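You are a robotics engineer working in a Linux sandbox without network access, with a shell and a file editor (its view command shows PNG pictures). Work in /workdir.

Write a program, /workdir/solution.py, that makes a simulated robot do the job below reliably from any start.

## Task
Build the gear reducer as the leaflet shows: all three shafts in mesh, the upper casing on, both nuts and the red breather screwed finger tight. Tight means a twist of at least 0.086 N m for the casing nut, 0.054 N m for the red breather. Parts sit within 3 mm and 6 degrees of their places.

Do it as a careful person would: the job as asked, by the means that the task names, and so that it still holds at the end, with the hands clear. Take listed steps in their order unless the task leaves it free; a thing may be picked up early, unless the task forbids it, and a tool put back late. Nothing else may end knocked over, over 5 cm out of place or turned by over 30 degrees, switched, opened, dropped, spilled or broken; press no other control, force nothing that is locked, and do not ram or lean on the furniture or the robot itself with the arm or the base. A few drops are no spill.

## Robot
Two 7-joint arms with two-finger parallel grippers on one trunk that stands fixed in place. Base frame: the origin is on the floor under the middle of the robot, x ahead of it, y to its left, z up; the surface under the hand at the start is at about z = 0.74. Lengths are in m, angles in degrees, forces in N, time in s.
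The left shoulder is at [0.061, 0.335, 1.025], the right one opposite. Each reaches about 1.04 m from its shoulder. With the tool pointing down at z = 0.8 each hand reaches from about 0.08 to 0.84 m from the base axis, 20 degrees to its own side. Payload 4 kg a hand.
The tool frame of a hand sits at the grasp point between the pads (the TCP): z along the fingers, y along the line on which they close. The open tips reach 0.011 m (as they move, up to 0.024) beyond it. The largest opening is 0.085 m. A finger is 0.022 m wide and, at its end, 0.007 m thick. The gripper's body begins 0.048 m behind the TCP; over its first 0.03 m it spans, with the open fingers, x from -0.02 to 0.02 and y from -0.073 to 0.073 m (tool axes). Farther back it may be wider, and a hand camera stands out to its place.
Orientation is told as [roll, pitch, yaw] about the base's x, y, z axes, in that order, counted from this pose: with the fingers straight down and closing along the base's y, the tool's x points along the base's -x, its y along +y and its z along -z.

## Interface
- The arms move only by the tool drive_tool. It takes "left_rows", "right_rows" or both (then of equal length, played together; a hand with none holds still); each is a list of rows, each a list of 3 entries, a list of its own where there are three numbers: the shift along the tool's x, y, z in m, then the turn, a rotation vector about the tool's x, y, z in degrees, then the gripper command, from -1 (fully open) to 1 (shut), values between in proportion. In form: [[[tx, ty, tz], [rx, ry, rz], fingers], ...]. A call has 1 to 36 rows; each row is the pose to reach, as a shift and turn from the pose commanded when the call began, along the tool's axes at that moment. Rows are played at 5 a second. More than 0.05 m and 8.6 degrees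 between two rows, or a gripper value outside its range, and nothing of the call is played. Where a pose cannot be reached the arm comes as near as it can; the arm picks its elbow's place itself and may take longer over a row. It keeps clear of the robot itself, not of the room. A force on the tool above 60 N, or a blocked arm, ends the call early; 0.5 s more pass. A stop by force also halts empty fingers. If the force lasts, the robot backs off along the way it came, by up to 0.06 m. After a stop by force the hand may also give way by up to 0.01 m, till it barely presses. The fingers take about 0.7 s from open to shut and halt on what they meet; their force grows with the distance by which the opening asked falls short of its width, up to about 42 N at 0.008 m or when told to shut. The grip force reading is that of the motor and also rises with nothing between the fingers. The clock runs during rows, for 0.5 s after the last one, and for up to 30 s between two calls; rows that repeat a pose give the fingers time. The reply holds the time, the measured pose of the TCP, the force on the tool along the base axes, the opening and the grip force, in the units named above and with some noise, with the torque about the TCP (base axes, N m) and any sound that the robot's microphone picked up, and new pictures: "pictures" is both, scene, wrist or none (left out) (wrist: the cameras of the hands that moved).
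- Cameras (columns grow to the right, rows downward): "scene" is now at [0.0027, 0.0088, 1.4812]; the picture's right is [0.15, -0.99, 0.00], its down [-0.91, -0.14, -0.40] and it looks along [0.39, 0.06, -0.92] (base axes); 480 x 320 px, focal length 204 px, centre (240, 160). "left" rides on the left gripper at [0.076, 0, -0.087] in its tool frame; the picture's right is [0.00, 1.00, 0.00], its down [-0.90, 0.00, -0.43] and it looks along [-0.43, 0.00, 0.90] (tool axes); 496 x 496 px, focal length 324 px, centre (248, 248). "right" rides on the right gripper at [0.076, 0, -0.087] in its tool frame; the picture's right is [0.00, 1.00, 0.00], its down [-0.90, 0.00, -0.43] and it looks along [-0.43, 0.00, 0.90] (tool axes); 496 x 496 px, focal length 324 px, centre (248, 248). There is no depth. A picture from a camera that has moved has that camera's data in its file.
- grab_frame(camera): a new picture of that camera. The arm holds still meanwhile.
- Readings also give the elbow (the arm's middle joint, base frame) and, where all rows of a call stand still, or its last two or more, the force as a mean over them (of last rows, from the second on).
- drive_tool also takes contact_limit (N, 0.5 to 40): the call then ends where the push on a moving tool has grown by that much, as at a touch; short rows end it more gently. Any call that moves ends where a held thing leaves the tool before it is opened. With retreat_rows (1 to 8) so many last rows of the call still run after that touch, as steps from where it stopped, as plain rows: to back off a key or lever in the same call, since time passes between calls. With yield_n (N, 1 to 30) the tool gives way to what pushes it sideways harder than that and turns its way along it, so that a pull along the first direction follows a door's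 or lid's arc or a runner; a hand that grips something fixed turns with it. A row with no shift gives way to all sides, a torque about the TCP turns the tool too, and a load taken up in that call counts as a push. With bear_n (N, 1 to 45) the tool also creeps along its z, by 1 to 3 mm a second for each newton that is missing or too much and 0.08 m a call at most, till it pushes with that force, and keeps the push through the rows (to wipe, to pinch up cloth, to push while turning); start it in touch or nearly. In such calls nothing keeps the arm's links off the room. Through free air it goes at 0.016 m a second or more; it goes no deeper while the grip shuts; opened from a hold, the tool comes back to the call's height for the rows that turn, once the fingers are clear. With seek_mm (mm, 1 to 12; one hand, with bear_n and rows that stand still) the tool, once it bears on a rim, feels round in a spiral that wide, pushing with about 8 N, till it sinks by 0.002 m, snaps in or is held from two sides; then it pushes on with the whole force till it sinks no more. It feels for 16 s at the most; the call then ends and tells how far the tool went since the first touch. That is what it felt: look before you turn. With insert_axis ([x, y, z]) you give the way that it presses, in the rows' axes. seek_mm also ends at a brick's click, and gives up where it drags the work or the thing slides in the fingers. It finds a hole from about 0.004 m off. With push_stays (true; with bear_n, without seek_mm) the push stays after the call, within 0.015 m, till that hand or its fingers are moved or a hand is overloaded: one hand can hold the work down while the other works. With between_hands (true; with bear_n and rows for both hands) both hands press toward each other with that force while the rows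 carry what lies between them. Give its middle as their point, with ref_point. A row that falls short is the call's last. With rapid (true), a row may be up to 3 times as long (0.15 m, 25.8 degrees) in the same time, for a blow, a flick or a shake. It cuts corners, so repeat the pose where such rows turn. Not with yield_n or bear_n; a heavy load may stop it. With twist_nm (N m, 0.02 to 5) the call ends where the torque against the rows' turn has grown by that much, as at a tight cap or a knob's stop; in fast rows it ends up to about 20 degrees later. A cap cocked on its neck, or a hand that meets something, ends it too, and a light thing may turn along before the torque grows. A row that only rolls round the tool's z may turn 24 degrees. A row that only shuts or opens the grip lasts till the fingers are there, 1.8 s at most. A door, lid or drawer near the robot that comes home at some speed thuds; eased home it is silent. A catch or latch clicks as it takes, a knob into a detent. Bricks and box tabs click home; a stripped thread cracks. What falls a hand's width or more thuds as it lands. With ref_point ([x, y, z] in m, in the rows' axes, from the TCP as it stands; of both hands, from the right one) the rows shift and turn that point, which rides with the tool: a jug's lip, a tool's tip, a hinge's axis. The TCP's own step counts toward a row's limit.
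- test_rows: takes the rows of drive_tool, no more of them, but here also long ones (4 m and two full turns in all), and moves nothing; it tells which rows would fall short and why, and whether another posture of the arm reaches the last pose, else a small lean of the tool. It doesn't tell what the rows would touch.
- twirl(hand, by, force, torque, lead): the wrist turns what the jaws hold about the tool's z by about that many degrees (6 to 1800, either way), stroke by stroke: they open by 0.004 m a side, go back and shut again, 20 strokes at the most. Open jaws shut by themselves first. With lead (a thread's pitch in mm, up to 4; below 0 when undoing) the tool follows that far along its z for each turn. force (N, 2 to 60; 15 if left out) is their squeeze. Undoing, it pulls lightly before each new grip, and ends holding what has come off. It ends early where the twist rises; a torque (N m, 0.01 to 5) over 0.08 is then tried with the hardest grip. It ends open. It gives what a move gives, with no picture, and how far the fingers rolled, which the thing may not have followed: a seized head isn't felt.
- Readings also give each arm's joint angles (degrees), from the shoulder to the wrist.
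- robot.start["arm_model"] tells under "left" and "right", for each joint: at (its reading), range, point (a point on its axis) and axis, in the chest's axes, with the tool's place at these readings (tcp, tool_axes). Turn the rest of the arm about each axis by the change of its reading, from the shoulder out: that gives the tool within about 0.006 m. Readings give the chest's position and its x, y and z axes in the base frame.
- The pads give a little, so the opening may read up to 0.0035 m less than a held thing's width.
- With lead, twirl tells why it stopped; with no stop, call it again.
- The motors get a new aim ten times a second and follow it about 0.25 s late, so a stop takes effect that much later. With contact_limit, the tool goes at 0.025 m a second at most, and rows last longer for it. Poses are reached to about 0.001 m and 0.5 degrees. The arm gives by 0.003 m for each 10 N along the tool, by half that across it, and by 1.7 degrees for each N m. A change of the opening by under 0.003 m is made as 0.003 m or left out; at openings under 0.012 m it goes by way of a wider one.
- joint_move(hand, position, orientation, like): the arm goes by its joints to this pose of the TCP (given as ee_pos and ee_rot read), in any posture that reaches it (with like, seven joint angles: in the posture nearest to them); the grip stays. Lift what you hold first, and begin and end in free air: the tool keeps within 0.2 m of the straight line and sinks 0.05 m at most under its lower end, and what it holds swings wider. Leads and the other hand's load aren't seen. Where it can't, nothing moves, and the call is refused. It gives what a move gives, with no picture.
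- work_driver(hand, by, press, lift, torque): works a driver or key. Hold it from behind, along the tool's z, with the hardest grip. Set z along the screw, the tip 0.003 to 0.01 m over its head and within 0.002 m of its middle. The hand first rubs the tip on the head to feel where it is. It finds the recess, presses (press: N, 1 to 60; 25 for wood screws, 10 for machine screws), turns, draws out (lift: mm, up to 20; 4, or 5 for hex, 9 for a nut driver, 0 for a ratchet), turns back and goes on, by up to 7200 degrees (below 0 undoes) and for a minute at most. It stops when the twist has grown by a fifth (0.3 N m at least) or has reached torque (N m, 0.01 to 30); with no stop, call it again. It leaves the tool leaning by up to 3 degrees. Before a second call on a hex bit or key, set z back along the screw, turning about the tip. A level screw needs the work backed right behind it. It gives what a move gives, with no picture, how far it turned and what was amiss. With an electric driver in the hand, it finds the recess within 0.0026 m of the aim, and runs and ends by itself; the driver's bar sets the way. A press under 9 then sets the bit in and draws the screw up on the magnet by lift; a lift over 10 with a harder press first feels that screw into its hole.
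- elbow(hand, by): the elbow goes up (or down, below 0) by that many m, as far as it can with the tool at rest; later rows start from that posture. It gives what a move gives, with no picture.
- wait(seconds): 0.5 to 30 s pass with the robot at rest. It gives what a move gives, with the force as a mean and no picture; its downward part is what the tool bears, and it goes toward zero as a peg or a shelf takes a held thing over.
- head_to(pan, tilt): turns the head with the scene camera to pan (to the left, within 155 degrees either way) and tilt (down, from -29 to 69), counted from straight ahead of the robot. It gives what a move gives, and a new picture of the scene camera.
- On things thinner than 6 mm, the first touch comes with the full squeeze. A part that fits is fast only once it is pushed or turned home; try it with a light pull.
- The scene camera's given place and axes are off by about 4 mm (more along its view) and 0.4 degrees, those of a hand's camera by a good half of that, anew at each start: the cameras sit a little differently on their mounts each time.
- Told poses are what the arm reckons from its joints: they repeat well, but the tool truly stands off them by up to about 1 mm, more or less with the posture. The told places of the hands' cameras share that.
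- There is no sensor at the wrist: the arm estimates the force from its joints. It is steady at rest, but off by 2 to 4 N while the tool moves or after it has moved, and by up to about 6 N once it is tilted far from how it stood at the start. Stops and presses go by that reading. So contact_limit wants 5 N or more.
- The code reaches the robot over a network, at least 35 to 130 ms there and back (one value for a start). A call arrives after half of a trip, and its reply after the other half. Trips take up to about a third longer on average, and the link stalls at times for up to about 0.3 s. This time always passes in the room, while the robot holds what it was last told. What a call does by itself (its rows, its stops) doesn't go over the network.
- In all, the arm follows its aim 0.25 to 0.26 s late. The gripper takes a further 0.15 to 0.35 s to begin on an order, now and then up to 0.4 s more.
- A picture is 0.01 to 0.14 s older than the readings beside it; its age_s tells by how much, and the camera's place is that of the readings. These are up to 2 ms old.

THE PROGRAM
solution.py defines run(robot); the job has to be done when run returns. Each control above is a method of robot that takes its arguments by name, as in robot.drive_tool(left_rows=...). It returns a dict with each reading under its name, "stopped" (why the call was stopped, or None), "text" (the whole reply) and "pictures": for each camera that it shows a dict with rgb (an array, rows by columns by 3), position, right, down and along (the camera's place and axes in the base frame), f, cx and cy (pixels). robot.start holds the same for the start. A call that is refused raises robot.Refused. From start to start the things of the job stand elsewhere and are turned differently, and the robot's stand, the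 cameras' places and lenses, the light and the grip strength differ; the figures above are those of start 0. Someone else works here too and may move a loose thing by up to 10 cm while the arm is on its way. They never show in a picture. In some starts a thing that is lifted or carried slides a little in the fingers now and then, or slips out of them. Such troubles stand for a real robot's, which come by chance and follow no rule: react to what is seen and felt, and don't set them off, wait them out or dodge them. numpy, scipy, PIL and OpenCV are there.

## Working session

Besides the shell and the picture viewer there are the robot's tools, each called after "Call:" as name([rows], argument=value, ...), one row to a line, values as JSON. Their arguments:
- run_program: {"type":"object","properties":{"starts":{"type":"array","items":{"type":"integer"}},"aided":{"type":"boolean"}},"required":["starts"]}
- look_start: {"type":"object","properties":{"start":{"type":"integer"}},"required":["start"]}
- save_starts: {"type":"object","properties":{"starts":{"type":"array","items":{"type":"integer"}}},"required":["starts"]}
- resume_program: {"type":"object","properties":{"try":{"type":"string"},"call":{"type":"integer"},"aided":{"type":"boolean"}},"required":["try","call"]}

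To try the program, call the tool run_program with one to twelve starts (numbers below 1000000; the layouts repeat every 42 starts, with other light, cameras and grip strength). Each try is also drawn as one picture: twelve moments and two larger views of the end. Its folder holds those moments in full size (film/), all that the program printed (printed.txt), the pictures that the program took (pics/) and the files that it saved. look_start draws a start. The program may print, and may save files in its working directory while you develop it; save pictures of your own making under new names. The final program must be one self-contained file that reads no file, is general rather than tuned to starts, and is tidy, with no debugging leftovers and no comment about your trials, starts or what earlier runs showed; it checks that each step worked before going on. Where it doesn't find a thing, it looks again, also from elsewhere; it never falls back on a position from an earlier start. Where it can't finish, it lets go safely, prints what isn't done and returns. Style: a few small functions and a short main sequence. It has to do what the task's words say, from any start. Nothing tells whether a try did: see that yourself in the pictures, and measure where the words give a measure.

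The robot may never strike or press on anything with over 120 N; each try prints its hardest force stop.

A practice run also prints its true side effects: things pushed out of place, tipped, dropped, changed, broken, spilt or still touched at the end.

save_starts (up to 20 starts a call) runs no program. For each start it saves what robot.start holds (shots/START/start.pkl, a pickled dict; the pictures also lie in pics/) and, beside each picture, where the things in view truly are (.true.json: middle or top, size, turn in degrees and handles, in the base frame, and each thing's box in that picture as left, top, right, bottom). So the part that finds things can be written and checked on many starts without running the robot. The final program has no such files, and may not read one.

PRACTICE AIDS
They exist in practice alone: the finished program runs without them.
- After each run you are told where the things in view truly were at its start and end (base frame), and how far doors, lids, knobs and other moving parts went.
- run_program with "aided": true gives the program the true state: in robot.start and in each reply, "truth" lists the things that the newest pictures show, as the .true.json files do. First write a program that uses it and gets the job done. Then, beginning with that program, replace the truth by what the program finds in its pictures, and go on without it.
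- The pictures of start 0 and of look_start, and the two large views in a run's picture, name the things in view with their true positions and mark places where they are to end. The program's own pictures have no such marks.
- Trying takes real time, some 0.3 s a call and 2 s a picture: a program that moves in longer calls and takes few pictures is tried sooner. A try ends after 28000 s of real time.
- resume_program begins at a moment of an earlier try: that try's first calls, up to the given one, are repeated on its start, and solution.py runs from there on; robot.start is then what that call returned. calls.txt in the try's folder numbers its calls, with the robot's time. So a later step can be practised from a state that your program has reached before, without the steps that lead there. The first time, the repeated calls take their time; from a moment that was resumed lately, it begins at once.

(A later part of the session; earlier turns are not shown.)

```bash
cd /workdir && cat > dev/l.sh <<'E'
#!/bin/bash
# dev/l.sh RUN from to : log lines of calls
awk -v a=$2 -v b=$3 '!/^#/{c=$1} c>=a && c<=b' runs/$1*/log.txt | grep -v '^# view' | sed -E 's/ M\[[^]]*\]//; s/pictures=wrist/pic/; s/contact_limit/cl/' | cut -c1-${4:-200}
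E
chmod +x dev/l.sh; dev/l.sh 016_start1/ 107 116 2>/dev/null; sed -i 's#runs/$1\*/log.txt#runs/$1/log.txt#' dev/l.sh; dev/l.sh 016_start1 107 116; echo ...; dev/l.sh 016_start1 156 180; echo ...;  dev/l.sh 016_start1 220 234
```

```text
107 261.5 l D 1 pic p[579.8 -147.5 887.7] r[-0.1 5.3 90.2] F[-0.5 -1.4 -1.2] w85.1 g0.1 q[37.0 63.0 -17.0 32.0 11.0 82.0 45.0]   
# settle output shaft v[40, 41] [578.5, -145.3, 793.8] z[-1.0, 0.004, 0.022] x[-0.023, -0.115, -0.993] moved [-1.2, 0.2, -0.2] s[0.63, 0.51]
# DONE 2 call 107 cpu 4
# STEP 3 seat_shaft ['countershaft', -8, -90]
108 267.8 l D 27 p[350.4 620.2 980.2] r[0.0 0.0 90.0] F[-1.1 -0.1 2.2] w85.1 g0.1 q[-52.0 18.0 -9.0 98.0 3.0 64.0 132.0]   
109 272.9 r D 22 p[744.7 -121.1 854.5] r[0.1 34.8 -89.8] F[-4.0 -1.0 0.2] w85.1 g0.1 q[-5.0 68.0 -26.0 40.0 -11.0 71.0 89.0]   
110 273.7 r D 1 pic p[744.7 -121.0 854.7] r[0.2 34.8 -89.8] F[-4.0 -0.9 0.2] w85.1 g0.0 q[-5.0 68.0 -26.0 40.0 -11.0 71.0 89.0]   
111 275.7 r D 7 p[733.5 -78.3 866.3] r[7.3 7.8 -89.4] F[-0.2 -0.7 -0.3] w85.1 g0.0 q[15.0 60.0 -10.0 43.0 4.0 68.0 70.0]   
112 276.5 r D 1 pic p[733.5 -78.3 866.3] r[7.2 7.8 -89.4] F[-0.1 -0.8 -0.2] w85.1 g0.0 q[15.0 60.0 -10.0 43.0 4.0 68.0 70.0]   
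# settle countershaft v[42, 43] [747.1, -76.4, 772.3] z[-1.0, 0.009, -0.002] x[0.0, -0.128, -0.992] moved [0.7, -0.8, -0.1] s[0.54, 0.5]
# plan countershaft right grip [747.0, -89.1, 794.3] z[0.006, 0.5, -0.866] x[-0.007, -0.866, -0.5] to [578.6, -100.3, 819.4] z[-0.0, 0.0, -1.0] x[0.002, 1.0, 0.0]
113 283.1 r D 23 p[744.2 -106.6 838.3] r[-14.1 -22.7 120.1] F[-0.8 -1.1 -0.4] w85.1 g0.1 q[8.0 65.0 5.0 42.0 -32.0 72.0 -60.0]   
114 284.9 r D 6 p[746.6 -111.1 833.3] r[0.0 -30.0 89.7] F[-1.9 -2.8 0.3] w85.1 g0.0 q[7.0 67.0 7.0 40.0 -38.0 74.0 -84.0]   
115 286.4 r D 1 pic p[746.8 -111.2 832.3] r[0.0 -30.0 89.8] F[-2.0 -3.1 0.6] w85.1 g0.0 q[7.0 67.0 7.0 40.0 -38.0 74.0 -84.0]   
# reach_for COUNTER v[44] [747.0, -77.5, 772.2] z[-1.0, -0.017, -0.002] x[0.005, -0.128, -0.992] moved [-0.2, -1.1, -0.0] [0.0, -0.0, 1.5] s[0.02]
# MISHAP the countershaft is not where it was
116 287.5 r wait seconds=0.5 p[746.8 -111.2 832.3] r[0.0 -30.0 89.8] F[-1.9 -3.1 0.6] w85.1 g0.1 q[7.0 67.0 7.0 40.0 -38.0 74.0 -84.0]   
...
156 366.1 r D 1 pic p[689.1 -470.6 929.1] r[9.2 11.4 -42.0] F[-1.3 -1.7 0.4] w85.1 g0.0 q[-26.0 62.0 -33.0 31.0 15.0 95.0 146.0]   
# find upper casing [682.2, -349.4, 739.4] z[0.001, 0.0, 1.0] x[-0.323, -0.946, 0.0] [1.5s]
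# find shaft rest [563.5, 152.6, 742.6] z[-0.0, -0.001, 1.0] x[0.055, 0.998, 0.001] [1.0s]
# find plug block [546.0, -430.8, 753.1] z[-0.0, -0.0, 1.0] x[0.001, 1.0, 0.0] [1.8s]
# find pinion shaft [567.2, 230.3, 782.3] z[0.999, -0.048, 0.024] x[0.024, 0.004, -1.0] [4.1s]
# find countershaft [801.3, -160.6, 765.4] z[0.39, 0.733, 0.557] x[0.172, 0.536, -0.826] [8.7s]
# find red breather [440.1, -230.9, 749.8] z[0.942, -0.331, 0.047] x[0.203, 0.454, -0.868] [10.1s]
# find casing nut [698.8, -160.3, 745.2] z[0.016, 0.007, 1.0] x[0.978, -0.21, -0.014] [4.8s]
# find casing nut [489.8, -88.5, 745.1] z[0.136, 0.017, 0.991] x[0.75, 0.652, -0.114] [4.7s]
157 399.1 r D 12 p[790.1 -208.0 845.0] r[9.5 36.3 -84.2] F[-2.7 -2.3 -0.6] w85.1 g0.1 q[-13.0 74.0 -35.0 33.0 -4.0 72.0 97.0]   
158 399.9 r D 1 pic p[790.1 -208.3 845.4] r[9.5 36.2 -84.2] F[-2.6 -2.3 -0.6] w85.1 g0.0 q[-13.0 73.0 -35.0 33.0 -4.0 72.0 97.0]   
159 402.1 r D 8 p[788.3 -162.0 858.4] r[7.8 6.9 -89.3] F[-1.5 -0.3 1.7] w85.1 g0.1 q[7.0 68.0 -17.0 28.0 11.0 76.0 76.0]   
160 403.0 r D 1 pic p[788.5 -162.1 858.9] r[7.8 6.9 -89.3] F[-1.5 -0.4 1.9] w85.1 g0.1 q[7.0 68.0 -17.0 28.0 11.0 76.0 76.0]   
# settle countershaft v[63, 64] [801.5, -161.4, 766.0] z[0.383, 0.735, 0.56] x[0.177, 0.536, -0.825] moved [0.2, -0.8, -0.1] s[0.46, 0.51]
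# plan countershaft right grip [794.9, -174.0, 787.2] z[0.259, 0.496, -0.829] x[0.887, -0.463, 0.0] to [578.6, -100.3, 819.4] z[-0.0, 0.0, -1.0] x[-0.002, -1.0, -0.0]
161 408.3 r D 21 p[783.1 -196.0 824.7] r[-33.8 0.0 152.3] F[-2.0 -1.2 0.8] w85.1 g0.2 q[-7.0 62.0 -13.0 57.0 -25.0 49.0 -11.0]   
162 409.1 r D 1 pic p[783.1 -196.0 824.7] r[-33.8 0.0 152.4] F[-2.0 -1.1 0.6] w85.1 g0.1 q[-7.0 62.0 -13.0 57.0 -25.0 49.0 -11.0]   
# reach_for COUNTER v[65] [800.9, -161.4, 766.2] z[0.389, 0.728, 0.565] x[0.182, 0.541, -0.821] moved [-0.6, -0.0, 0.1] [0.4, -0.0, -0.5] s[0.57]
163 410.7 r D 3 p[783.1 -195.9 824.7] r[-33.8 0.0 152.4] F[-2.0 -1.2 0.7] w67.2 g0.0 q[-7.0 62.0 -13.0 57.0 -25.0 49.0 -11.0]   
164 411.7 r D 2 p[789.0 -184.3 803.0] r[-34.3 -0.2 151.9] F[-2.1 -2.0 -0.2] w67.2 g0.0 q[-6.0 64.0 -13.0 56.0 -26.0 47.0 -11.0]   
165 413.7 r D 7 cl=10 p[794.3 -173.7 786.7] r[-34.3 -0.2 151.8] F[-2.6 -2.4 2.2] w67.2 g0.0 q[-5.0 66.0 -13.0 55.0 -26.0 46.0 -11.0]   
166 415.8 r D 3 p[794.2 -174.0 787.0] r[-34.3 -0.2 151.9] F[-2.6 -0.8 2.0] w56.0 g27.1 q[-5.0 66.0 -13.0 55.0 -26.0 46.0 -11.0]   
167 417.0 r D 3 p[794.6 -174.9 806.6] r[-34.2 -0.2 151.9] F[-2.6 -1.1 -5.0] w56.0 g26.5 q[-5.0 64.0 -13.0 54.0 -25.0 48.0 -12.0]   
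168 417.8 r D 1 pic p[794.5 -174.6 806.7] r[-34.2 -0.2 151.9] F[-2.7 -1.1 -4.9] w56.0 g26.6 q[-5.0 64.0 -13.0 54.0 -25.0 48.0 -12.0]   
# check_load COUNTER v[66] [800.8, -162.3, 785.5] z[0.392, 0.734, 0.555] x[0.182, 0.529, -0.829] moved [-0.4, -0.3, -0.3] [-0.7, 0.0, -0.2] s[0.6]
169 422.2 r D 18 p[577.8 -100.9 865.1] r[-0.2 -0.3 89.9] F[-0.2 0.7 -6.6] w56.0 g26.4 q[34.0 44.0 20.0 76.0 -16.0 62.0 -102.0]   
170 423.0 r D 1 pic p[577.9 -101.0 864.8] r[-0.2 -0.3 89.9] F[-0.1 0.7 -6.6] w56.0 g27.2 q[34.0 44.0 20.0 76.0 -16.0 62.0 -102.0]   
# check_load COUNTER v[67] [577.5, -100.7, 839.6] z[1.0, 0.004, -0.006] x[-0.006, 0.093, -0.996] moved [-0.1, -0.0, 0.0] [0.1, 0.1, 0.2] s[0.57]
# aim LOWER v[67] [580.5, -108.0, 793.9] z[-0.0, -0.0, 1.0] x[-0.0, -1.0, -0.0] moved [1.9, 0.3, -0.1] [0.0, -0.0, 0.1] s[0.63]
171 424.8 r D 5 p[580.5 -100.0 852.8] r[-0.7 0.2 89.9] F[-1.4 0.1 -5.1] w56.0 g26.8 q[34.0 46.0 20.0 77.0 -16.0 60.0 -103.0]   
172 428.4 r D 15 cl=10 p[581.0 -99.9 818.9] r[-0.7 0.2 89.9] F[-1.6 0.7 2.0] w56.0 g26.9 q[34.0 48.0 19.0 78.0 -17.0 56.0 -102.0]   
# short -0.2365887630515484
173 430.9 r D 3 p[581.0 -99.9 819.0] r[-0.7 0.2 89.9] F[-0.5 0.8 1.7] w67.5 g0.0 q[34.0 48.0 19.0 78.0 -17.0 56.0 -102.0]   
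174 432.4 r D 5 p[580.2 -99.5 863.3] r[-0.8 0.2 89.9] F[-0.1 -0.1 -2.2] w67.5 g0.1 q[35.0 45.0 20.0 76.0 -15.0 61.0 -103.0]   
175 437.9 r D 24 p[580.5 -139.3 873.9] r[-14.3 26.4 -120.0] F[-1.0 -0.5 1.2] w85.1 g0.1 q[-18.0 48.0 -39.0 87.0 -2.0 47.0 55.0]   
176 439.7 r D 6 p[580.7 -145.9 875.9] r[-0.1 35.2 -90.4] F[-1.8 -1.2 0.7] w85.1 g0.1 q[-26.0 53.0 -50.0 88.0 4.0 46.0 80.0]   
177 440.6 r D 1 pic p[580.8 -145.9 876.1] r[-0.1 35.1 -90.4] F[-1.8 -1.2 0.6] w85.1 g0.0 q[-26.0 53.0 -50.0 88.0 4.0 46.0 80.0]   
178 442.6 r D 7 p[580.7 -98.1 888.2] r[-0.1 5.0 -89.9] F[0.2 0.5 -0.6] w85.1 g0.0 q[6.0 45.0 -30.0 74.0 18.0 63.0 54.0]   
179 443.5 r D 1 pic p[580.5 -98.1 888.1] r[-0.1 5.0 -89.9] F[0.1 0.4 -0.7] w85.1 g0.2 q[6.0 45.0 -30.0 75.0 18.0 63.0 54.0]   
# settle countershaft v[68, 69] [581.6, -100.4, 793.3] z[1.0, 0.007, 0.004] x[0.003, 0.09, -0.996] moved [0.8, -0.5, -0.4] s[0.52, 0.63]
# MISHAP the countershaft is not in its seat
180 445.1 r wait seconds=0.5 p[580.5 -98.1 888.2] r[-0.1 5.0 -89.9] F[0.1 0.4 -0.7] w85.1 g0.1 q[6.0 45.0 -30.0 75.0 18.0 63.0 54.0]   
...
220 521.1 r D 1 pic p[619.3 -560.3 949.7] r[-0.1 25.1 -135.0] F[-2.3 -2.0 0.9] w85.1 g0.0 q[-62.0 56.0 -64.0 69.0 28.0 67.0 54.0]   
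# take_stock countershaft v[80, 81] [581.1, -99.7, 793.9] z[1.0, -0.001, -0.0] x[0.0, 0.563, -0.826] moved [-0.5, 0.7, 0.6] s[0.53, 0.49]
# find upper casing [681.8, -348.7, 741.6] z[-0.001, -0.001, 1.0] x[-0.324, -0.946, -0.002] [2.0s]
# find shaft rest [561.9, 152.6, 738.9] z[0.001, -0.001, 1.0] x[0.056, 0.998, 0.001] [1.1s]
# find plug block [545.6, -429.8, 752.6] z[0.0, -0.0, 1.0] x[0.003, -1.0, -0.0] [2.1s]
# find pinion shaft [566.1, 230.3, 781.9] z[0.999, -0.053, -0.001] x[-0.0, 0.003, -1.0] [3.8s]
# find red breather [440.1, -230.4, 750.4] z[0.948, -0.314, 0.056] x[-0.104, -0.47, -0.876] [9.9s]
# find casing nut [698.4, -159.3, 745.2] z[0.038, 0.051, 0.998] x[0.976, -0.217, -0.027] [4.3s]
# find casing nut [489.6, -88.5, 746.5] z[0.087, 0.062, 0.994] x[0.954, -0.294, -0.065] [4.3s]
221 550.3 r D 16 p[580.6 -145.8 876.3] r[-0.1 34.7 -89.9] F[-2.0 -3.0 -0.7] w85.1 g0.1 q[-33.0 65.0 -71.0 87.0 32.0 52.0 58.0]   
222 551.1 r D 1 pic p[580.6 -145.6 876.3] r[-0.1 34.7 -89.9] F[-2.0 -3.0 -0.7] w85.1 g0.1 q[-33.0 65.0 -71.0 87.0 32.0 52.0 58.0]   
223 553.1 r D 7 p[581.3 -98.1 888.6] r[0.2 5.1 -89.9] F[-0.6 -1.4 -0.5] w85.1 g0.1 q[-4.0 53.0 -54.0 74.0 39.0 69.0 41.0]   
224 553.9 r D 1 pic p[581.3 -98.2 888.6] r[0.2 5.2 -89.9] F[-0.6 -1.4 -0.5] w85.1 g0.0 q[-4.0 53.0 -54.0 74.0 39.0 69.0 41.0]   
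# settle countershaft v[88, 89] [581.5, -100.2, 793.8] z[1.0, 0.004, 0.004] x[0.001, 0.574, -0.819] moved [0.3, -0.5, -0.1] s[0.53, 0.66]
# plan countershaft right grip [581.4, -100.2, 819.3] z[0.004, 0.0, -1.0] x[-0.004, 1.0, 0.0] to [578.6, -100.3, 819.4] z[-0.0, 0.0, -1.0] x[0.002, 1.0, -0.0]
225 555.8 r D 4 p[580.9 -100.2 864.0] r[0.3 -0.2 -89.9] F[-0.9 -1.0 0.5] w85.1 g0.1 q[0.0 54.0 -51.0 74.0 42.0 71.0 38.0]   
226 556.6 r D 1 pic p[581.0 -100.2 864.2] r[0.3 -0.1 -89.9] F[-0.8 -1.1 0.5] w85.1 g0.1 q[0.0 54.0 -51.0 74.0 42.0 71.0 38.0]   
# reach_for COUNTER v[90] [581.5, -99.9, 794.2] z[1.0, 0.008, 0.006] x[0.001, 0.574, -0.819] moved [0.1, 0.3, 0.3] [0.1, -0.2, 0.2] s[0.66]
227 558.2 r D 3 p[581.0 -100.2 864.2] r[0.3 -0.1 -89.9] F[-0.9 -1.1 0.4] w67.2 g0.0 q[0.0 54.0 -51.0 74.0 42.0 71.0 38.0]   
228 559.2 r D 2 p[580.8 -99.8 839.2] r[0.3 -0.1 -89.5] F[-1.5 -0.6 0.3] w67.2 g0.1 q[0.0 56.0 -49.0 75.0 43.0 68.0 38.0]   
229 561.2 r D 7 cl=10 p[581.1 -99.9 818.9] r[0.3 -0.2 -89.4] F[-0.1 0.3 0.6] w67.2 g0.1 q[0.0 58.0 -49.0 76.0 45.0 66.0 36.0]   
230 562.8 r D 3 p[580.8 -100.3 819.1] r[0.2 0.0 -89.5] F[0.0 -2.0 0.7] w56.0 g26.7 q[0.0 58.0 -49.0 76.0 45.0 66.0 36.0]   
231 564.0 r D 3 p[580.5 -100.2 839.2] r[0.2 0.2 -89.4] F[-0.4 1.0 -6.8] w56.0 g26.8 q[-0.0 56.0 -50.0 75.0 44.0 68.0 37.0]   
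232 564.8 r D 1 pic p[580.4 -100.2 839.1] r[0.2 0.2 -89.4] F[-0.4 1.2 -6.6] w56.0 g26.9 q[-0.0 56.0 -50.0 75.0 44.0 68.0 37.0]   
# check_load COUNTER v[91] [581.1, -100.0, 814.6] z[1.0, 0.01, 0.01] x[0.002, 0.562, -0.827] moved [0.0, -0.3, 0.4] [-1.0, -0.2, 0.0] s[0.55]
233 566.2 r D 5 p[578.6 -100.5 881.1] r[-0.1 0.0 -90.0] F[-0.7 0.2 -0.6] w28.8 g2.2 q[0.0 53.0 -51.0 72.0 41.0 73.0 39.0] STOP stopped in row 4 (right hand): the held thing left the tool; the commande
# MISHAP the right arm did not get where it was sent
234 567.3 r wait seconds=0.5 p[578.6 -100.5 881.2] r[-0.1 0.0 -90.0] F[-1.2 0.2 -1.5] w0.0 g21.3 q[0.0 53.0 -51.0 72.0 41.0 73.0 39.0]   
```

```bash
cd /workdir && dev/l.sh 016_start1 306 321; echo; echo START3; dev/l.sh 016_start3 118 128; echo ...; dev/l.sh 016_start3 165 176 | grep '^#'; echo ...; dev/l.sh 016_start3 251 263
```

```text
306 736.1 r D 7 cl=10 p[681.9 -348.9 781.8] r[-0.7 0.6 71.0] F[-0.5 -0.3 1.7] w59.2 g0.0 q[18.0 63.0 46.0 66.0 -43.0 67.0 -82.0]   
307 738.2 r D 3 p[681.8 -349.0 781.9] r[-0.7 0.6 71.0] F[-0.6 -0.3 1.3] w48.0 g27.0 q[18.0 63.0 46.0 66.0 -43.0 67.0 -82.0]   
308 739.5 r D 4 p[682.3 -349.2 800.9] r[-0.6 0.6 71.0] F[-2.4 1.5 -3.7] w48.0 g26.6 q[18.0 61.0 47.0 65.0 -42.0 69.0 -83.0]   
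309 740.4 r D 1 pic p[682.4 -349.1 801.2] r[-0.6 0.6 71.0] F[-2.5 1.5 -3.7] w48.0 g26.8 q[18.0 61.0 47.0 65.0 -42.0 69.0 -83.0]   
# check_load UPPER v[119] [682.2, -349.4, 759.2] z[-0.005, 0.006, 1.0] x[-0.323, -0.946, 0.004] moved [-0.3, 0.0, -0.3] [-0.1, -0.0, 0.0] s[0.61]
310 743.8 r D 13 p[578.3 -108.3 883.5] r[0.3 0.2 89.9] F[-1.6 -0.6 -4.4] w48.0 g26.7 q[47.0 48.0 47.0 76.0 -35.0 71.0 -88.0]   
311 744.8 r D 1 pic p[578.4 -108.5 883.4] r[0.3 0.2 89.9] F[-1.5 -0.7 -4.4] w48.0 g27.2 q[47.0 48.0 47.0 76.0 -35.0 71.0 -88.0]   
# check_load UPPER v[120] [577.7, -108.5, 841.4] z[0.011, -0.004, 1.0] x[0.001, -1.0, -0.004] moved [0.0, 0.0, -0.1] [0.1, 0.1, -0.0] s[0.66]
# aim LOWER v[120] [580.9, -108.2, 794.0] z[0.0, -0.0, 1.0] x[0.001, -1.0, -0.0] moved [2.3, 0.1, 0.0] [0.0, -0.0, 0.2] s[0.83]
312 746.2 r D 4 p[581.3 -107.8 872.4] r[-0.2 0.2 89.9] F[-1.6 -1.5 -1.8] w48.0 g26.1 q[47.0 49.0 46.0 76.0 -36.0 69.0 -88.0]   
313 750.0 r D 16 cl=10 p[581.2 -108.1 836.1] r[-0.5 0.2 89.8] F[-0.2 -0.1 0.9] w48.0 g26.9 q[46.0 52.0 45.0 79.0 -38.0 64.0 -87.0]   
# short 0.04736800590532386
314 752.5 r D 3 p[581.0 -108.2 836.2] r[-0.5 0.2 89.8] F[0.1 -0.4 0.3] w58.9 g0.1 q[46.0 52.0 45.0 79.0 -38.0 64.0 -87.0]   
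315 754.0 r D 5 p[580.6 -108.3 880.9] r[-0.5 0.2 89.8] F[-0.4 -0.8 -1.6] w58.9 g0.1 q[47.0 48.0 46.0 76.0 -35.0 70.0 -89.0]   
316 760.0 r D 24 p[580.6 -147.2 876.2] r[-14.2 26.3 -120.0] F[-1.5 -0.9 -0.4] w85.1 g0.0 q[-1.0 41.0 -6.0 88.0 -32.0 53.0 79.0]   
317 761.7 r D 6 p[581.2 -153.7 876.7] r[0.1 34.8 -89.9] F[-2.4 0.2 1.0] w85.1 g0.0 q[-10.0 44.0 -16.0 88.0 -30.0 52.0 108.0]   
318 762.5 r D 1 pic p[581.2 -153.6 876.9] r[0.1 34.8 -90.0] F[-2.4 0.2 1.0] w85.1 g0.0 q[-10.0 44.0 -16.0 88.0 -30.0 52.0 108.0]   
319 764.6 r D 7 p[580.6 -106.5 888.0] r[-0.1 5.2 -89.9] F[-1.1 -2.6 1.6] w85.1 g0.0 q[22.0 41.0 3.0 76.0 -8.0 61.0 74.0]   
320 765.4 r D 1 pic p[580.5 -106.5 888.1] r[-0.1 5.3 -89.9] F[-1.1 -2.6 1.7] w85.1 g0.0 q[22.0 41.0 3.0 76.0 -8.0 61.0 74.0]   
# settle upper casing v[121, 122] [581.0, -109.0, 793.5] z[0.013, -0.003, 1.0] x[-0.002, -1.0, -0.003] moved [-0.1, -1.0, -0.5] s[0.53, 0.57]
# MISHAP the upper casing is not down on the lower one
321 766.5 r wait seconds=0.5 p[580.5 -106.5 888.0] r[-0.1 5.3 -89.9] F[-1.0 -2.5 1.7] w85.1 g0.1 q[22.0 41.0 3.0 76.0 -8.0 61.0 74.0]   

START3
118 267.3 l D 5 p[419.8 301.6 851.6] r[-1.5 -0.1 98.8] F[-0.3 -1.6 0.6] w85.3 g0.2 q[17.0 23.0 16.0 121.0 -10.0 36.0 87.0]   
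119 268.0 l D 1 pic p[419.9 301.6 851.8] r[-1.5 -0.1 98.8] F[-0.3 -1.5 0.7] w85.3 g0.0 q[17.0 23.0 16.0 121.0 -10.0 36.0 87.0]   
# reach_for PINION v[47] [421.5, 302.0, 781.4] z[0.988, 0.15, 0.023] x[-0.055, 0.498, -0.866] moved [-0.4, 0.2, -0.0] [0.0, 0.1, -0.1] s[0.55]
120 269.8 l D 3 p[419.9 301.6 851.8] r[-1.5 -0.1 98.8] F[-0.3 -1.5 0.7] w67.3 g0.1 q[17.0 23.0 16.0 121.0 -10.0 36.0 87.0]   
121 270.8 l D 2 p[420.2 302.1 826.9] r[-1.5 -0.1 98.8] F[0.2 -1.4 1.0] w67.3 g0.1 q[16.0 26.0 15.0 122.0 -12.0 31.0 88.0]   
122 272.7 l D 7 cl=10 p[421.1 301.6 806.8] r[-1.5 -0.1 98.8] F[0.3 -1.3 1.3] w67.3 g0.0 q[14.0 29.0 13.0 123.0 -13.0 28.0 89.0]   
123 274.8 l D 3 p[420.8 301.8 807.3] r[-1.4 -0.1 98.5] F[0.0 -0.8 0.5] w56.2 g29.1 q[14.0 29.0 13.0 123.0 -12.0 28.0 90.0]   
124 276.1 l D 4 p[421.2 302.0 827.7] r[-1.4 -0.1 98.5] F[0.0 -1.0 -3.3] w56.2 g28.6 q[15.0 26.0 14.0 122.0 -11.0 32.0 88.0]   
125 276.9 l D 1 pic p[421.0 302.0 827.4] r[-1.4 -0.1 98.5] F[0.0 -0.9 -3.4] w56.2 g29.6 q[15.0 26.0 14.0 122.0 -11.0 32.0 88.0]   
# check_load PINION v[48] [421.5, 301.9, 802.4] z[0.99, 0.143, 0.009] x[-0.063, 0.494, -0.867] moved [-0.2, -0.3, 0.9] [-0.3, 0.8, -0.4] s[0.62]
126 279.8 l D 13 p[429.0 29.0 888.1] r[0.0 -0.1 90.6] F[0.4 -0.1 0.2] w8.6 g2.0 q[47.0 32.0 11.0 94.0 -7.0 54.0 57.0] STOP stopped in row 11 (left hand): the held thing left the tool; the commanded po
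# MISHAP the left arm did not get where it was sent
127 280.8 l wait seconds=0.5 p[429.0 29.0 888.1] r[0.0 -0.2 90.7] F[0.2 -0.1 -0.2] w0.0 g22.9 q[47.0 32.0 11.0 94.0 -7.0 54.0 57.0]   
128 285.7 l D 21 p[350.2 620.1 979.4] r[0.0 0.0 90.1] F[0.8 -1.2 -1.1] w0.0 g23.5 q[-23.0 19.0 30.0 99.0 -10.0 65.0 145.0]   
...
# find upper casing [282.1, -84.7, 739.9] z[0.002, 0.001, 1.0] x[-0.112, -0.994, 0.001] [2.0s]
# find shaft rest [431.4, 259.8, 740.0] z[0.0, -0.0, 1.0] x[0.104, -0.995, -0.0] [0.9s]
# find plug block [395.2, -380.1, 751.9] z[-0.0, -0.0, 1.0] x[-0.001, 1.0, 0.0] [2.1s]
# find pinion shaft [405.3, 118.9, 757.0] z[0.918, 0.362, 0.16] x[-0.002, 0.41, -0.912] [4.5s]
# find red breather [543.6, -70.3, 750.1] z[-0.999, 0.034, 0.016] x[-0.03, -0.469, -0.883] [13.5s]
# find casing nut [485.6, -376.0, 745.4] z[-0.014, 0.064, 0.998] x[0.997, 0.076, 0.009] [5.3s]
# find casing nut [272.2, -367.8, 744.5] z[-0.004, 0.04, 0.999] x[0.865, 0.501, -0.016] [5.5s]
# settle pinion shaft v[67, 68] [405.1, 119.5, 756.7] z[0.924, 0.356, 0.137] x[-0.032, 0.429, -0.903] moved [-0.3, 0.6, -0.3] s[0.43, 0.49]
# plan pinion shaft right grip [401.9, 118.3, 781.9] z[0.128, 0.049, -0.991] x[-0.359, 0.933, 0.0] to [430.2, -5.3, 819.4] z[-0.0, -0.0, -1.0] x[-0.001, 1.0, 0.0]
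# reach_for PINION v[69] [405.1, 118.5, 756.9] z[0.928, 0.345, 0.138] x[-0.027, 0.433, -0.901] moved [-0.0, -1.0, 0.2] [0.2, -0.0, -0.6] s[0.54]
...
251 734.5 r D 1 pic p[429.5 -154.6 915.3] r[0.0 4.9 -89.9] F[0.7 -1.6 0.6] w85.0 g0.0 q[20.0 21.0 -2.0 107.0 -5.0 50.0 71.0]   
# settle casing nut v[86, 87] [430.2, -158.2, 820.0] z[0.0, 0.0, 1.0] x[-0.988, 0.157, 0.0] moved [0.8, -0.9, -0.3] s[0.75, 0.72]
# seated [-0.1, -0.2, -1.4] z[-0.0, 0.0, 1.0] x[-0.159, -0.987, 0.0]
# DONE 6 call 251 cpu 1
# STEP 7 screw_nut ['casing nut', -100]
252 737.5 r D 11 p[284.4 -367.8 838.2] r[-7.7 6.5 -90.7] F[0.7 -0.2 -0.1] w85.0 g0.1 q[-15.0 18.0 1.0 135.0 -8.0 36.0 112.0]   
253 738.2 r D 1 pic p[284.6 -367.7 838.2] r[-7.7 6.4 -90.7] F[0.7 -0.2 -0.1] w85.0 g0.0 q[-15.0 18.0 1.0 135.0 -8.0 36.0 112.0]   
# settle casing nut v[88] [272.3, -367.9, 744.8] z[-0.0, 0.0, 1.0] x[0.864, 0.504, 0.0] moved [0.0, -0.1, -0.0] s[0.39]
# plan casing nut none
# plan casing nut right grip [277.2, -370.7, 766.0] z[-0.225, 0.128, -0.966] x[0.839, -0.479, -0.259] to [480.0, -484.3, 766.0] z[-0.0, -0.259, -0.966] x[-0.0, 0.966, -0.259]
254 747.2 r D 19 p[287.4 -376.9 809.0] r[0.1 -14.8 150.3] F[0.4 -1.1 0.6] w85.0 g0.0 q[9.0 30.0 34.0 132.0 -27.0 42.0 17.0]   
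255 748.0 r D 1 pic p[287.5 -376.8 809.1] r[0.0 -14.8 150.3] F[0.5 -1.1 0.6] w85.0 g0.1 q[9.0 30.0 34.0 132.0 -27.0 42.0 17.0]   
# reach_for NUT v[89] [272.0, -367.9, 744.7] z[0.0, 0.001, 1.0] x[0.855, 0.518, -0.001] moved [-0.2, -0.0, -0.1] [-0.0, 0.0, 0.9] s[0.48]
256 749.9 r D 3 p[287.5 -376.8 809.1] r[0.0 -14.8 150.3] F[0.5 -1.2 0.6] w27.7 g0.0 q[9.0 30.0 34.0 132.0 -27.0 42.0 17.0]   
257 750.9 r D 2 p[281.1 -373.2 785.2] r[0.3 -15.3 150.7] F[1.0 -1.6 0.0] w27.7 g0.0 q[7.0 33.0 31.0 134.0 -31.0 37.0 21.0]   
258 752.9 r D 7 cl=10 p[276.9 -370.6 765.7] r[0.3 -15.2 151.3] F[-0.1 0.7 1.4] w28.1 g0.3 q[5.0 36.0 27.0 135.0 -35.0 32.0 24.0]   
259 754.6 r D 3 p[276.7 -370.6 765.9] r[0.0 -14.8 151.3] F[-0.4 0.1 0.3] w0.0 g23.0 q[4.0 36.0 27.0 136.0 -35.0 32.0 25.0]   
# relay FAILED the fingers missed the casing nut
# MISHAP the fingers missed the casing nut
260 755.7 r wait seconds=0.5 p[276.8 -370.6 765.9] r[0.0 -14.8 151.3] F[-0.5 0.1 0.4] w0.0 g24.3 q[4.0 36.0 27.0 136.0 -35.0 32.0 25.0]   
261 757.2 r D 3 p[276.7 -370.7 766.2] r[0.0 -14.8 151.3] F[-0.6 -0.4 1.4] w10.8 g0.0 q[4.0 36.0 27.0 136.0 -35.0 32.0 25.0]   
262 758.8 r D 5 p[287.4 -375.8 810.1] r[0.1 -15.1 151.3] F[0.2 -0.2 -0.2] w10.8 g0.1 q[9.0 30.0 34.0 132.0 -26.0 42.0 17.0]   
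263 763.7 r D 21 p[350.2 -620.7 979.3] r[-0.1 0.2 -90.0] F[-0.6 -0.3 -0.8] w10.8 g0.1 q[-31.0 18.0 19.0 98.0 -7.0 65.0 142.0]   
```

View /workdir/runs/016_start3/film.png

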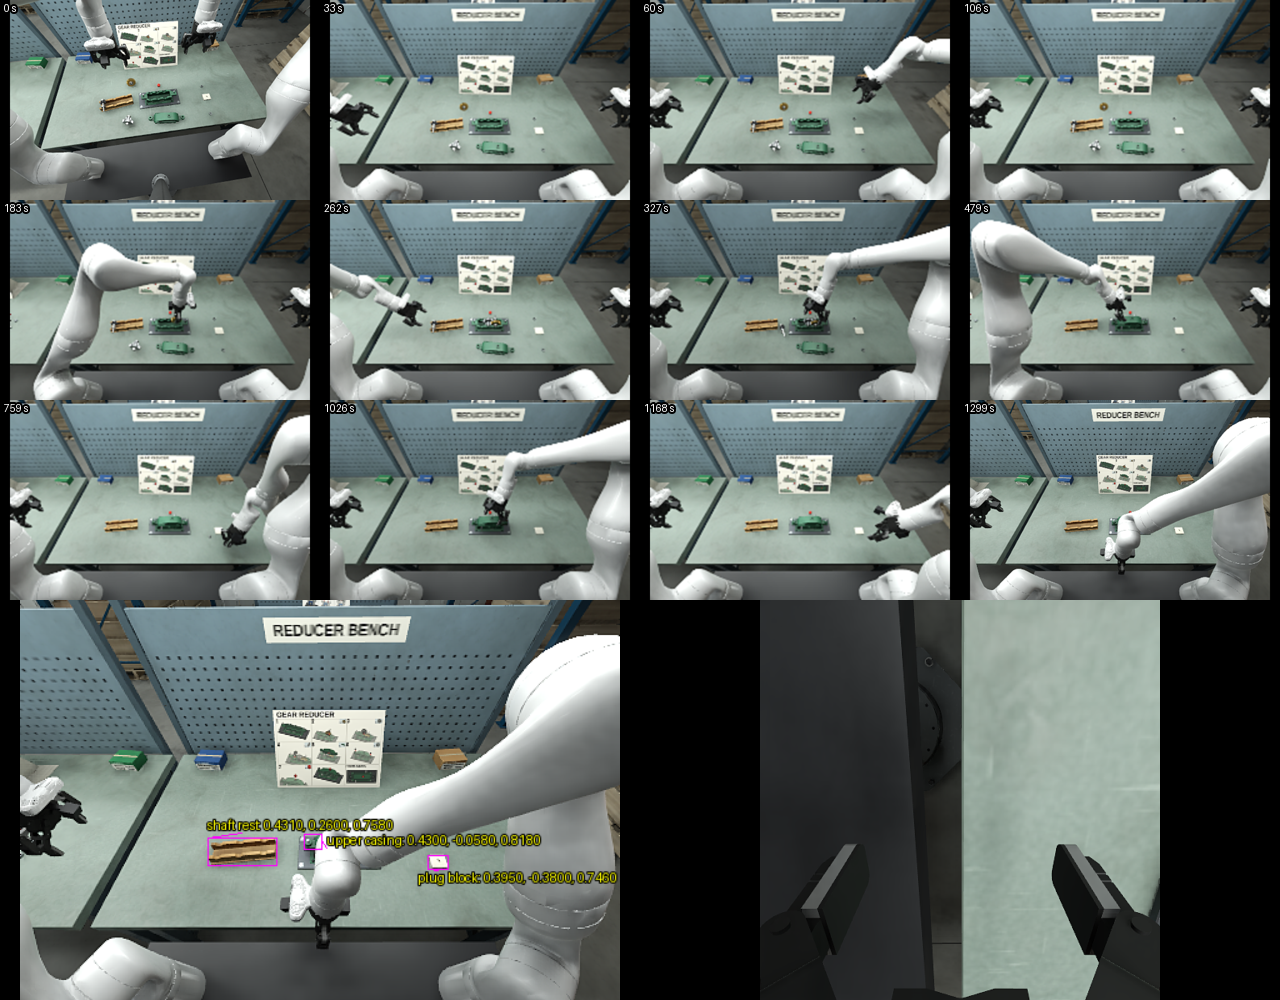

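```bash
cd /workdir && dev/l.sh 016_start3 299 316; dev/l.sh 016_start3 350 358 | grep '^#';  dev/l.sh 016_start3 483 490 250
```

```text
299 825.6 r D 1 pic p[439.6 -560.6 950.1] r[0.1 25.1 -134.9] F[-0.3 -0.9 0.1] w85.3 g0.0 q[-53.0 25.0 -6.0 100.0 -26.0 59.0 107.0]   
300 828.1 r D 9 p[619.6 -560.0 950.2] r[0.0 25.1 -134.9] F[-0.7 -0.8 0.4] w85.3 g0.0 q[-38.0 41.0 -6.0 70.0 -23.0 66.0 88.0]   
301 828.8 r D 1 pic p[619.4 -560.0 950.4] r[0.1 25.1 -134.9] F[-0.8 -0.8 0.4] w85.3 g0.1 q[-38.0 41.0 -6.0 70.0 -23.0 65.0 88.0]   
# find shaft rest [431.9, 260.1, 738.3] z[-0.001, 0.0, 1.0] x[-0.104, 0.995, -0.0] [1.7s]
# find plug block [394.7, -380.1, 752.0] z[0.0, 0.0, 1.0] x[0.001, -1.0, 0.0] [2.3s]
# find red breather [543.2, -70.3, 750.3] z[-0.997, 0.037, 0.061] x[-0.033, 0.514, -0.857] [15.9s]
# find casing nut [352.8, -312.3, 745.3] z[-0.016, 0.024, 1.0] x[0.858, 0.514, 0.002] [6.2s]
302 858.5 r D 14 p[352.3 -310.0 840.3] r[-0.1 5.0 -90.2] F[-0.6 -0.5 0.1] w85.3 g0.1 q[-12.0 20.0 -13.0 131.0 -1.0 30.0 90.0]   
303 859.2 r D 1 pic p[352.4 -310.1 840.3] r[-0.2 5.0 -90.3] F[-0.6 -0.6 0.1] w85.3 g0.1 q[-12.0 20.0 -13.0 131.0 -1.0 30.0 91.0]   
# settle casing nut v[108] [352.3, -312.2, 744.8] z[-0.0, -0.0, 1.0] x[0.02, 1.0, 0.0] moved [-0.5, 0.1, -0.0] s[0.63]
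# plan casing nut right grip [352.3, -312.2, 766.7] z[0.0, 0.0, -1.0] x[-0.856, 0.517, 0.0] to [430.0, 41.8, 852.4] z[0.0, 0.0, -1.0] x[0.867, -0.498, -0.0]
304 862.4 r D 12 p[353.0 -312.2 812.0] r[-0.2 0.1 -31.2] F[-0.3 -0.7 0.3] w85.3 g0.2 q[-14.0 26.0 -22.0 132.0 22.0 26.0 122.0]   
305 863.2 r D 1 pic p[353.0 -312.2 812.1] r[-0.2 0.1 -31.2] F[-0.2 -0.8 0.4] w85.3 g0.0 q[-14.0 26.0 -22.0 132.0 22.0 26.0 122.0]   
# reach_for NUT v[109] [352.8, -311.8, 744.8] z[-0.0, 0.001, 1.0] x[-0.004, 1.0, -0.001] moved [0.5, 0.4, -0.0] [-0.0, -0.0, 1.4] s[0.65]
306 865.0 r D 3 p[353.0 -312.2 812.1] r[-0.2 0.1 -31.2] F[-0.2 -0.8 0.3] w27.7 g0.0 q[-14.0 26.0 -22.0 132.0 22.0 26.0 122.0]   
307 865.9 r D 2 p[352.9 -312.2 786.8] r[-0.1 0.1 -29.9] F[-0.3 -0.2 0.4] w27.7 g0.0 q[-10.0 30.0 -18.0 134.0 27.0 20.0 119.0]   
308 867.9 r D 7 cl=10 p[352.7 -311.8 766.6] r[-0.1 0.1 -29.8] F[1.9 -1.1 0.5] w27.7 g0.0 q[-7.0 33.0 -14.0 134.0 30.0 15.0 117.0]   
309 869.4 r D 3 p[352.6 -311.8 766.7] r[0.1 -0.4 -29.9] F[1.5 -1.4 -0.1] w16.9 g28.5 q[-6.0 33.0 -13.0 135.0 30.0 14.0 116.0]   
310 870.8 r D 4 p[352.5 -312.0 786.7] r[0.1 -0.4 -29.9] F[-0.5 -0.9 -0.7] w16.9 g29.3 q[-9.0 29.0 -16.0 134.0 26.0 19.0 120.0]   
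311 871.7 r D 1 pic p[352.4 -311.9 786.5] r[0.1 -0.4 -29.9] F[-0.4 -0.9 -0.7] w16.9 g29.1 q[-9.0 29.0 -16.0 134.0 26.0 19.0 120.0]   
# check_load NUT v[110] [352.5, -311.8, 765.4] z[0.059, -0.028, 0.998] x[0.001, 1.0, 0.027] moved [-0.1, 0.1, 0.8] [1.6, 3.4, -0.2] s[0.48]
312 873.6 r D 16 p[369.2 -231.9 882.9] r[-0.4 -0.4 -35.6] F[0.5 -1.0 0.1] w0.0 g23.5 q[-6.0 19.0 -30.0 122.0 15.0 43.0 111.0] STOP stopped in row 6 (right hand): the held thing left the tool; the comm
# MISHAP the right arm did not get where it was sent
313 874.6 r wait seconds=0.5 p[369.3 -231.7 882.9] r[-0.4 -0.4 -35.6] F[1.0 -1.3 -0.1] w0.0 g23.3 q[-6.0 19.0 -30.0 122.0 15.0 43.0 111.0]   heard: thud
314 878.3 r D 15 p[350.3 -619.5 979.6] r[0.0 0.0 -90.1] F[-0.7 -0.3 -1.3] w0.0 g23.4 q[-51.0 18.0 -7.0 98.0 2.0 64.0 132.0]   heard: thud thud
315 879.3 l wait seconds=0.5 p[350.3 620.4 980.5] r[-0.1 0.1 89.8] F[0.5 -0.6 0.7] w85.3 g0.1 q[-46.0 18.0 -1.0 98.0 0.0 64.0 135.0]   
316 883.6 l D 18 p[319.8 108.6 969.0] r[0.0 25.1 90.1] F[0.6 -0.4 0.0] w85.3 g0.0 q[-7.0 5.0 -28.0 124.0 -30.0 46.0 89.0]   
# find shaft rest [431.5, 259.5, 739.5] z[0.001, 0.0, 1.0] x[-0.103, 0.995, -0.0] [1.7s]
# find plug block [394.9, -380.2, 752.2] z[-0.0, -0.0, 1.0] x[-0.002, -1.0, -0.0] [2.1s]
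# find red breather [543.3, -70.3, 751.1] z[-0.999, 0.033, 0.031] x[-0.009, 0.524, -0.851] [15.7s]
# find casing nut [205.9, 228.6, 767.9] z[-0.947, 0.003, 0.321] x[-0.134, -0.913, -0.386] [5.2s]
# settle casing nut v[129, 130] [212.0, 226.5, 788.6] z[-0.992, 0.013, 0.125] x[0.013, -0.979, 0.201] moved [6.1, -2.1, 20.7] s[0.29, 0.0]
# MISHAP the casing nut is not where it was
483 1297.4 r D 1 pic p[198.0 2.0 834.9] r[0.4 5.0 -90.2] F[0.6 -0.6 -1.0] w85.0 g0.1 q[45.0 26.0 -27.0 124.0 22.0 29.0 2.0]   
# settle casing nut v[187] [201.2, -2.1, 750.3] z[-0.904, 0.059, 0.422] x[-0.426, -0.138, -0.894] moved [4.7, -1.7, 0.0] s[0.11]
# MISHAP the casing nut is not where it was
# GIVEN UP 7 call 483 cpu 164
484 1298.5 r wait seconds=0.5 p[198.0 2.0 834.9] r[0.4 5.0 -90.2] F[0.6 -0.6 -1.0] w85.0 g0.1 q[45.0 26.0 -27.0 124.0 22.0 29.0 2.0]   
```

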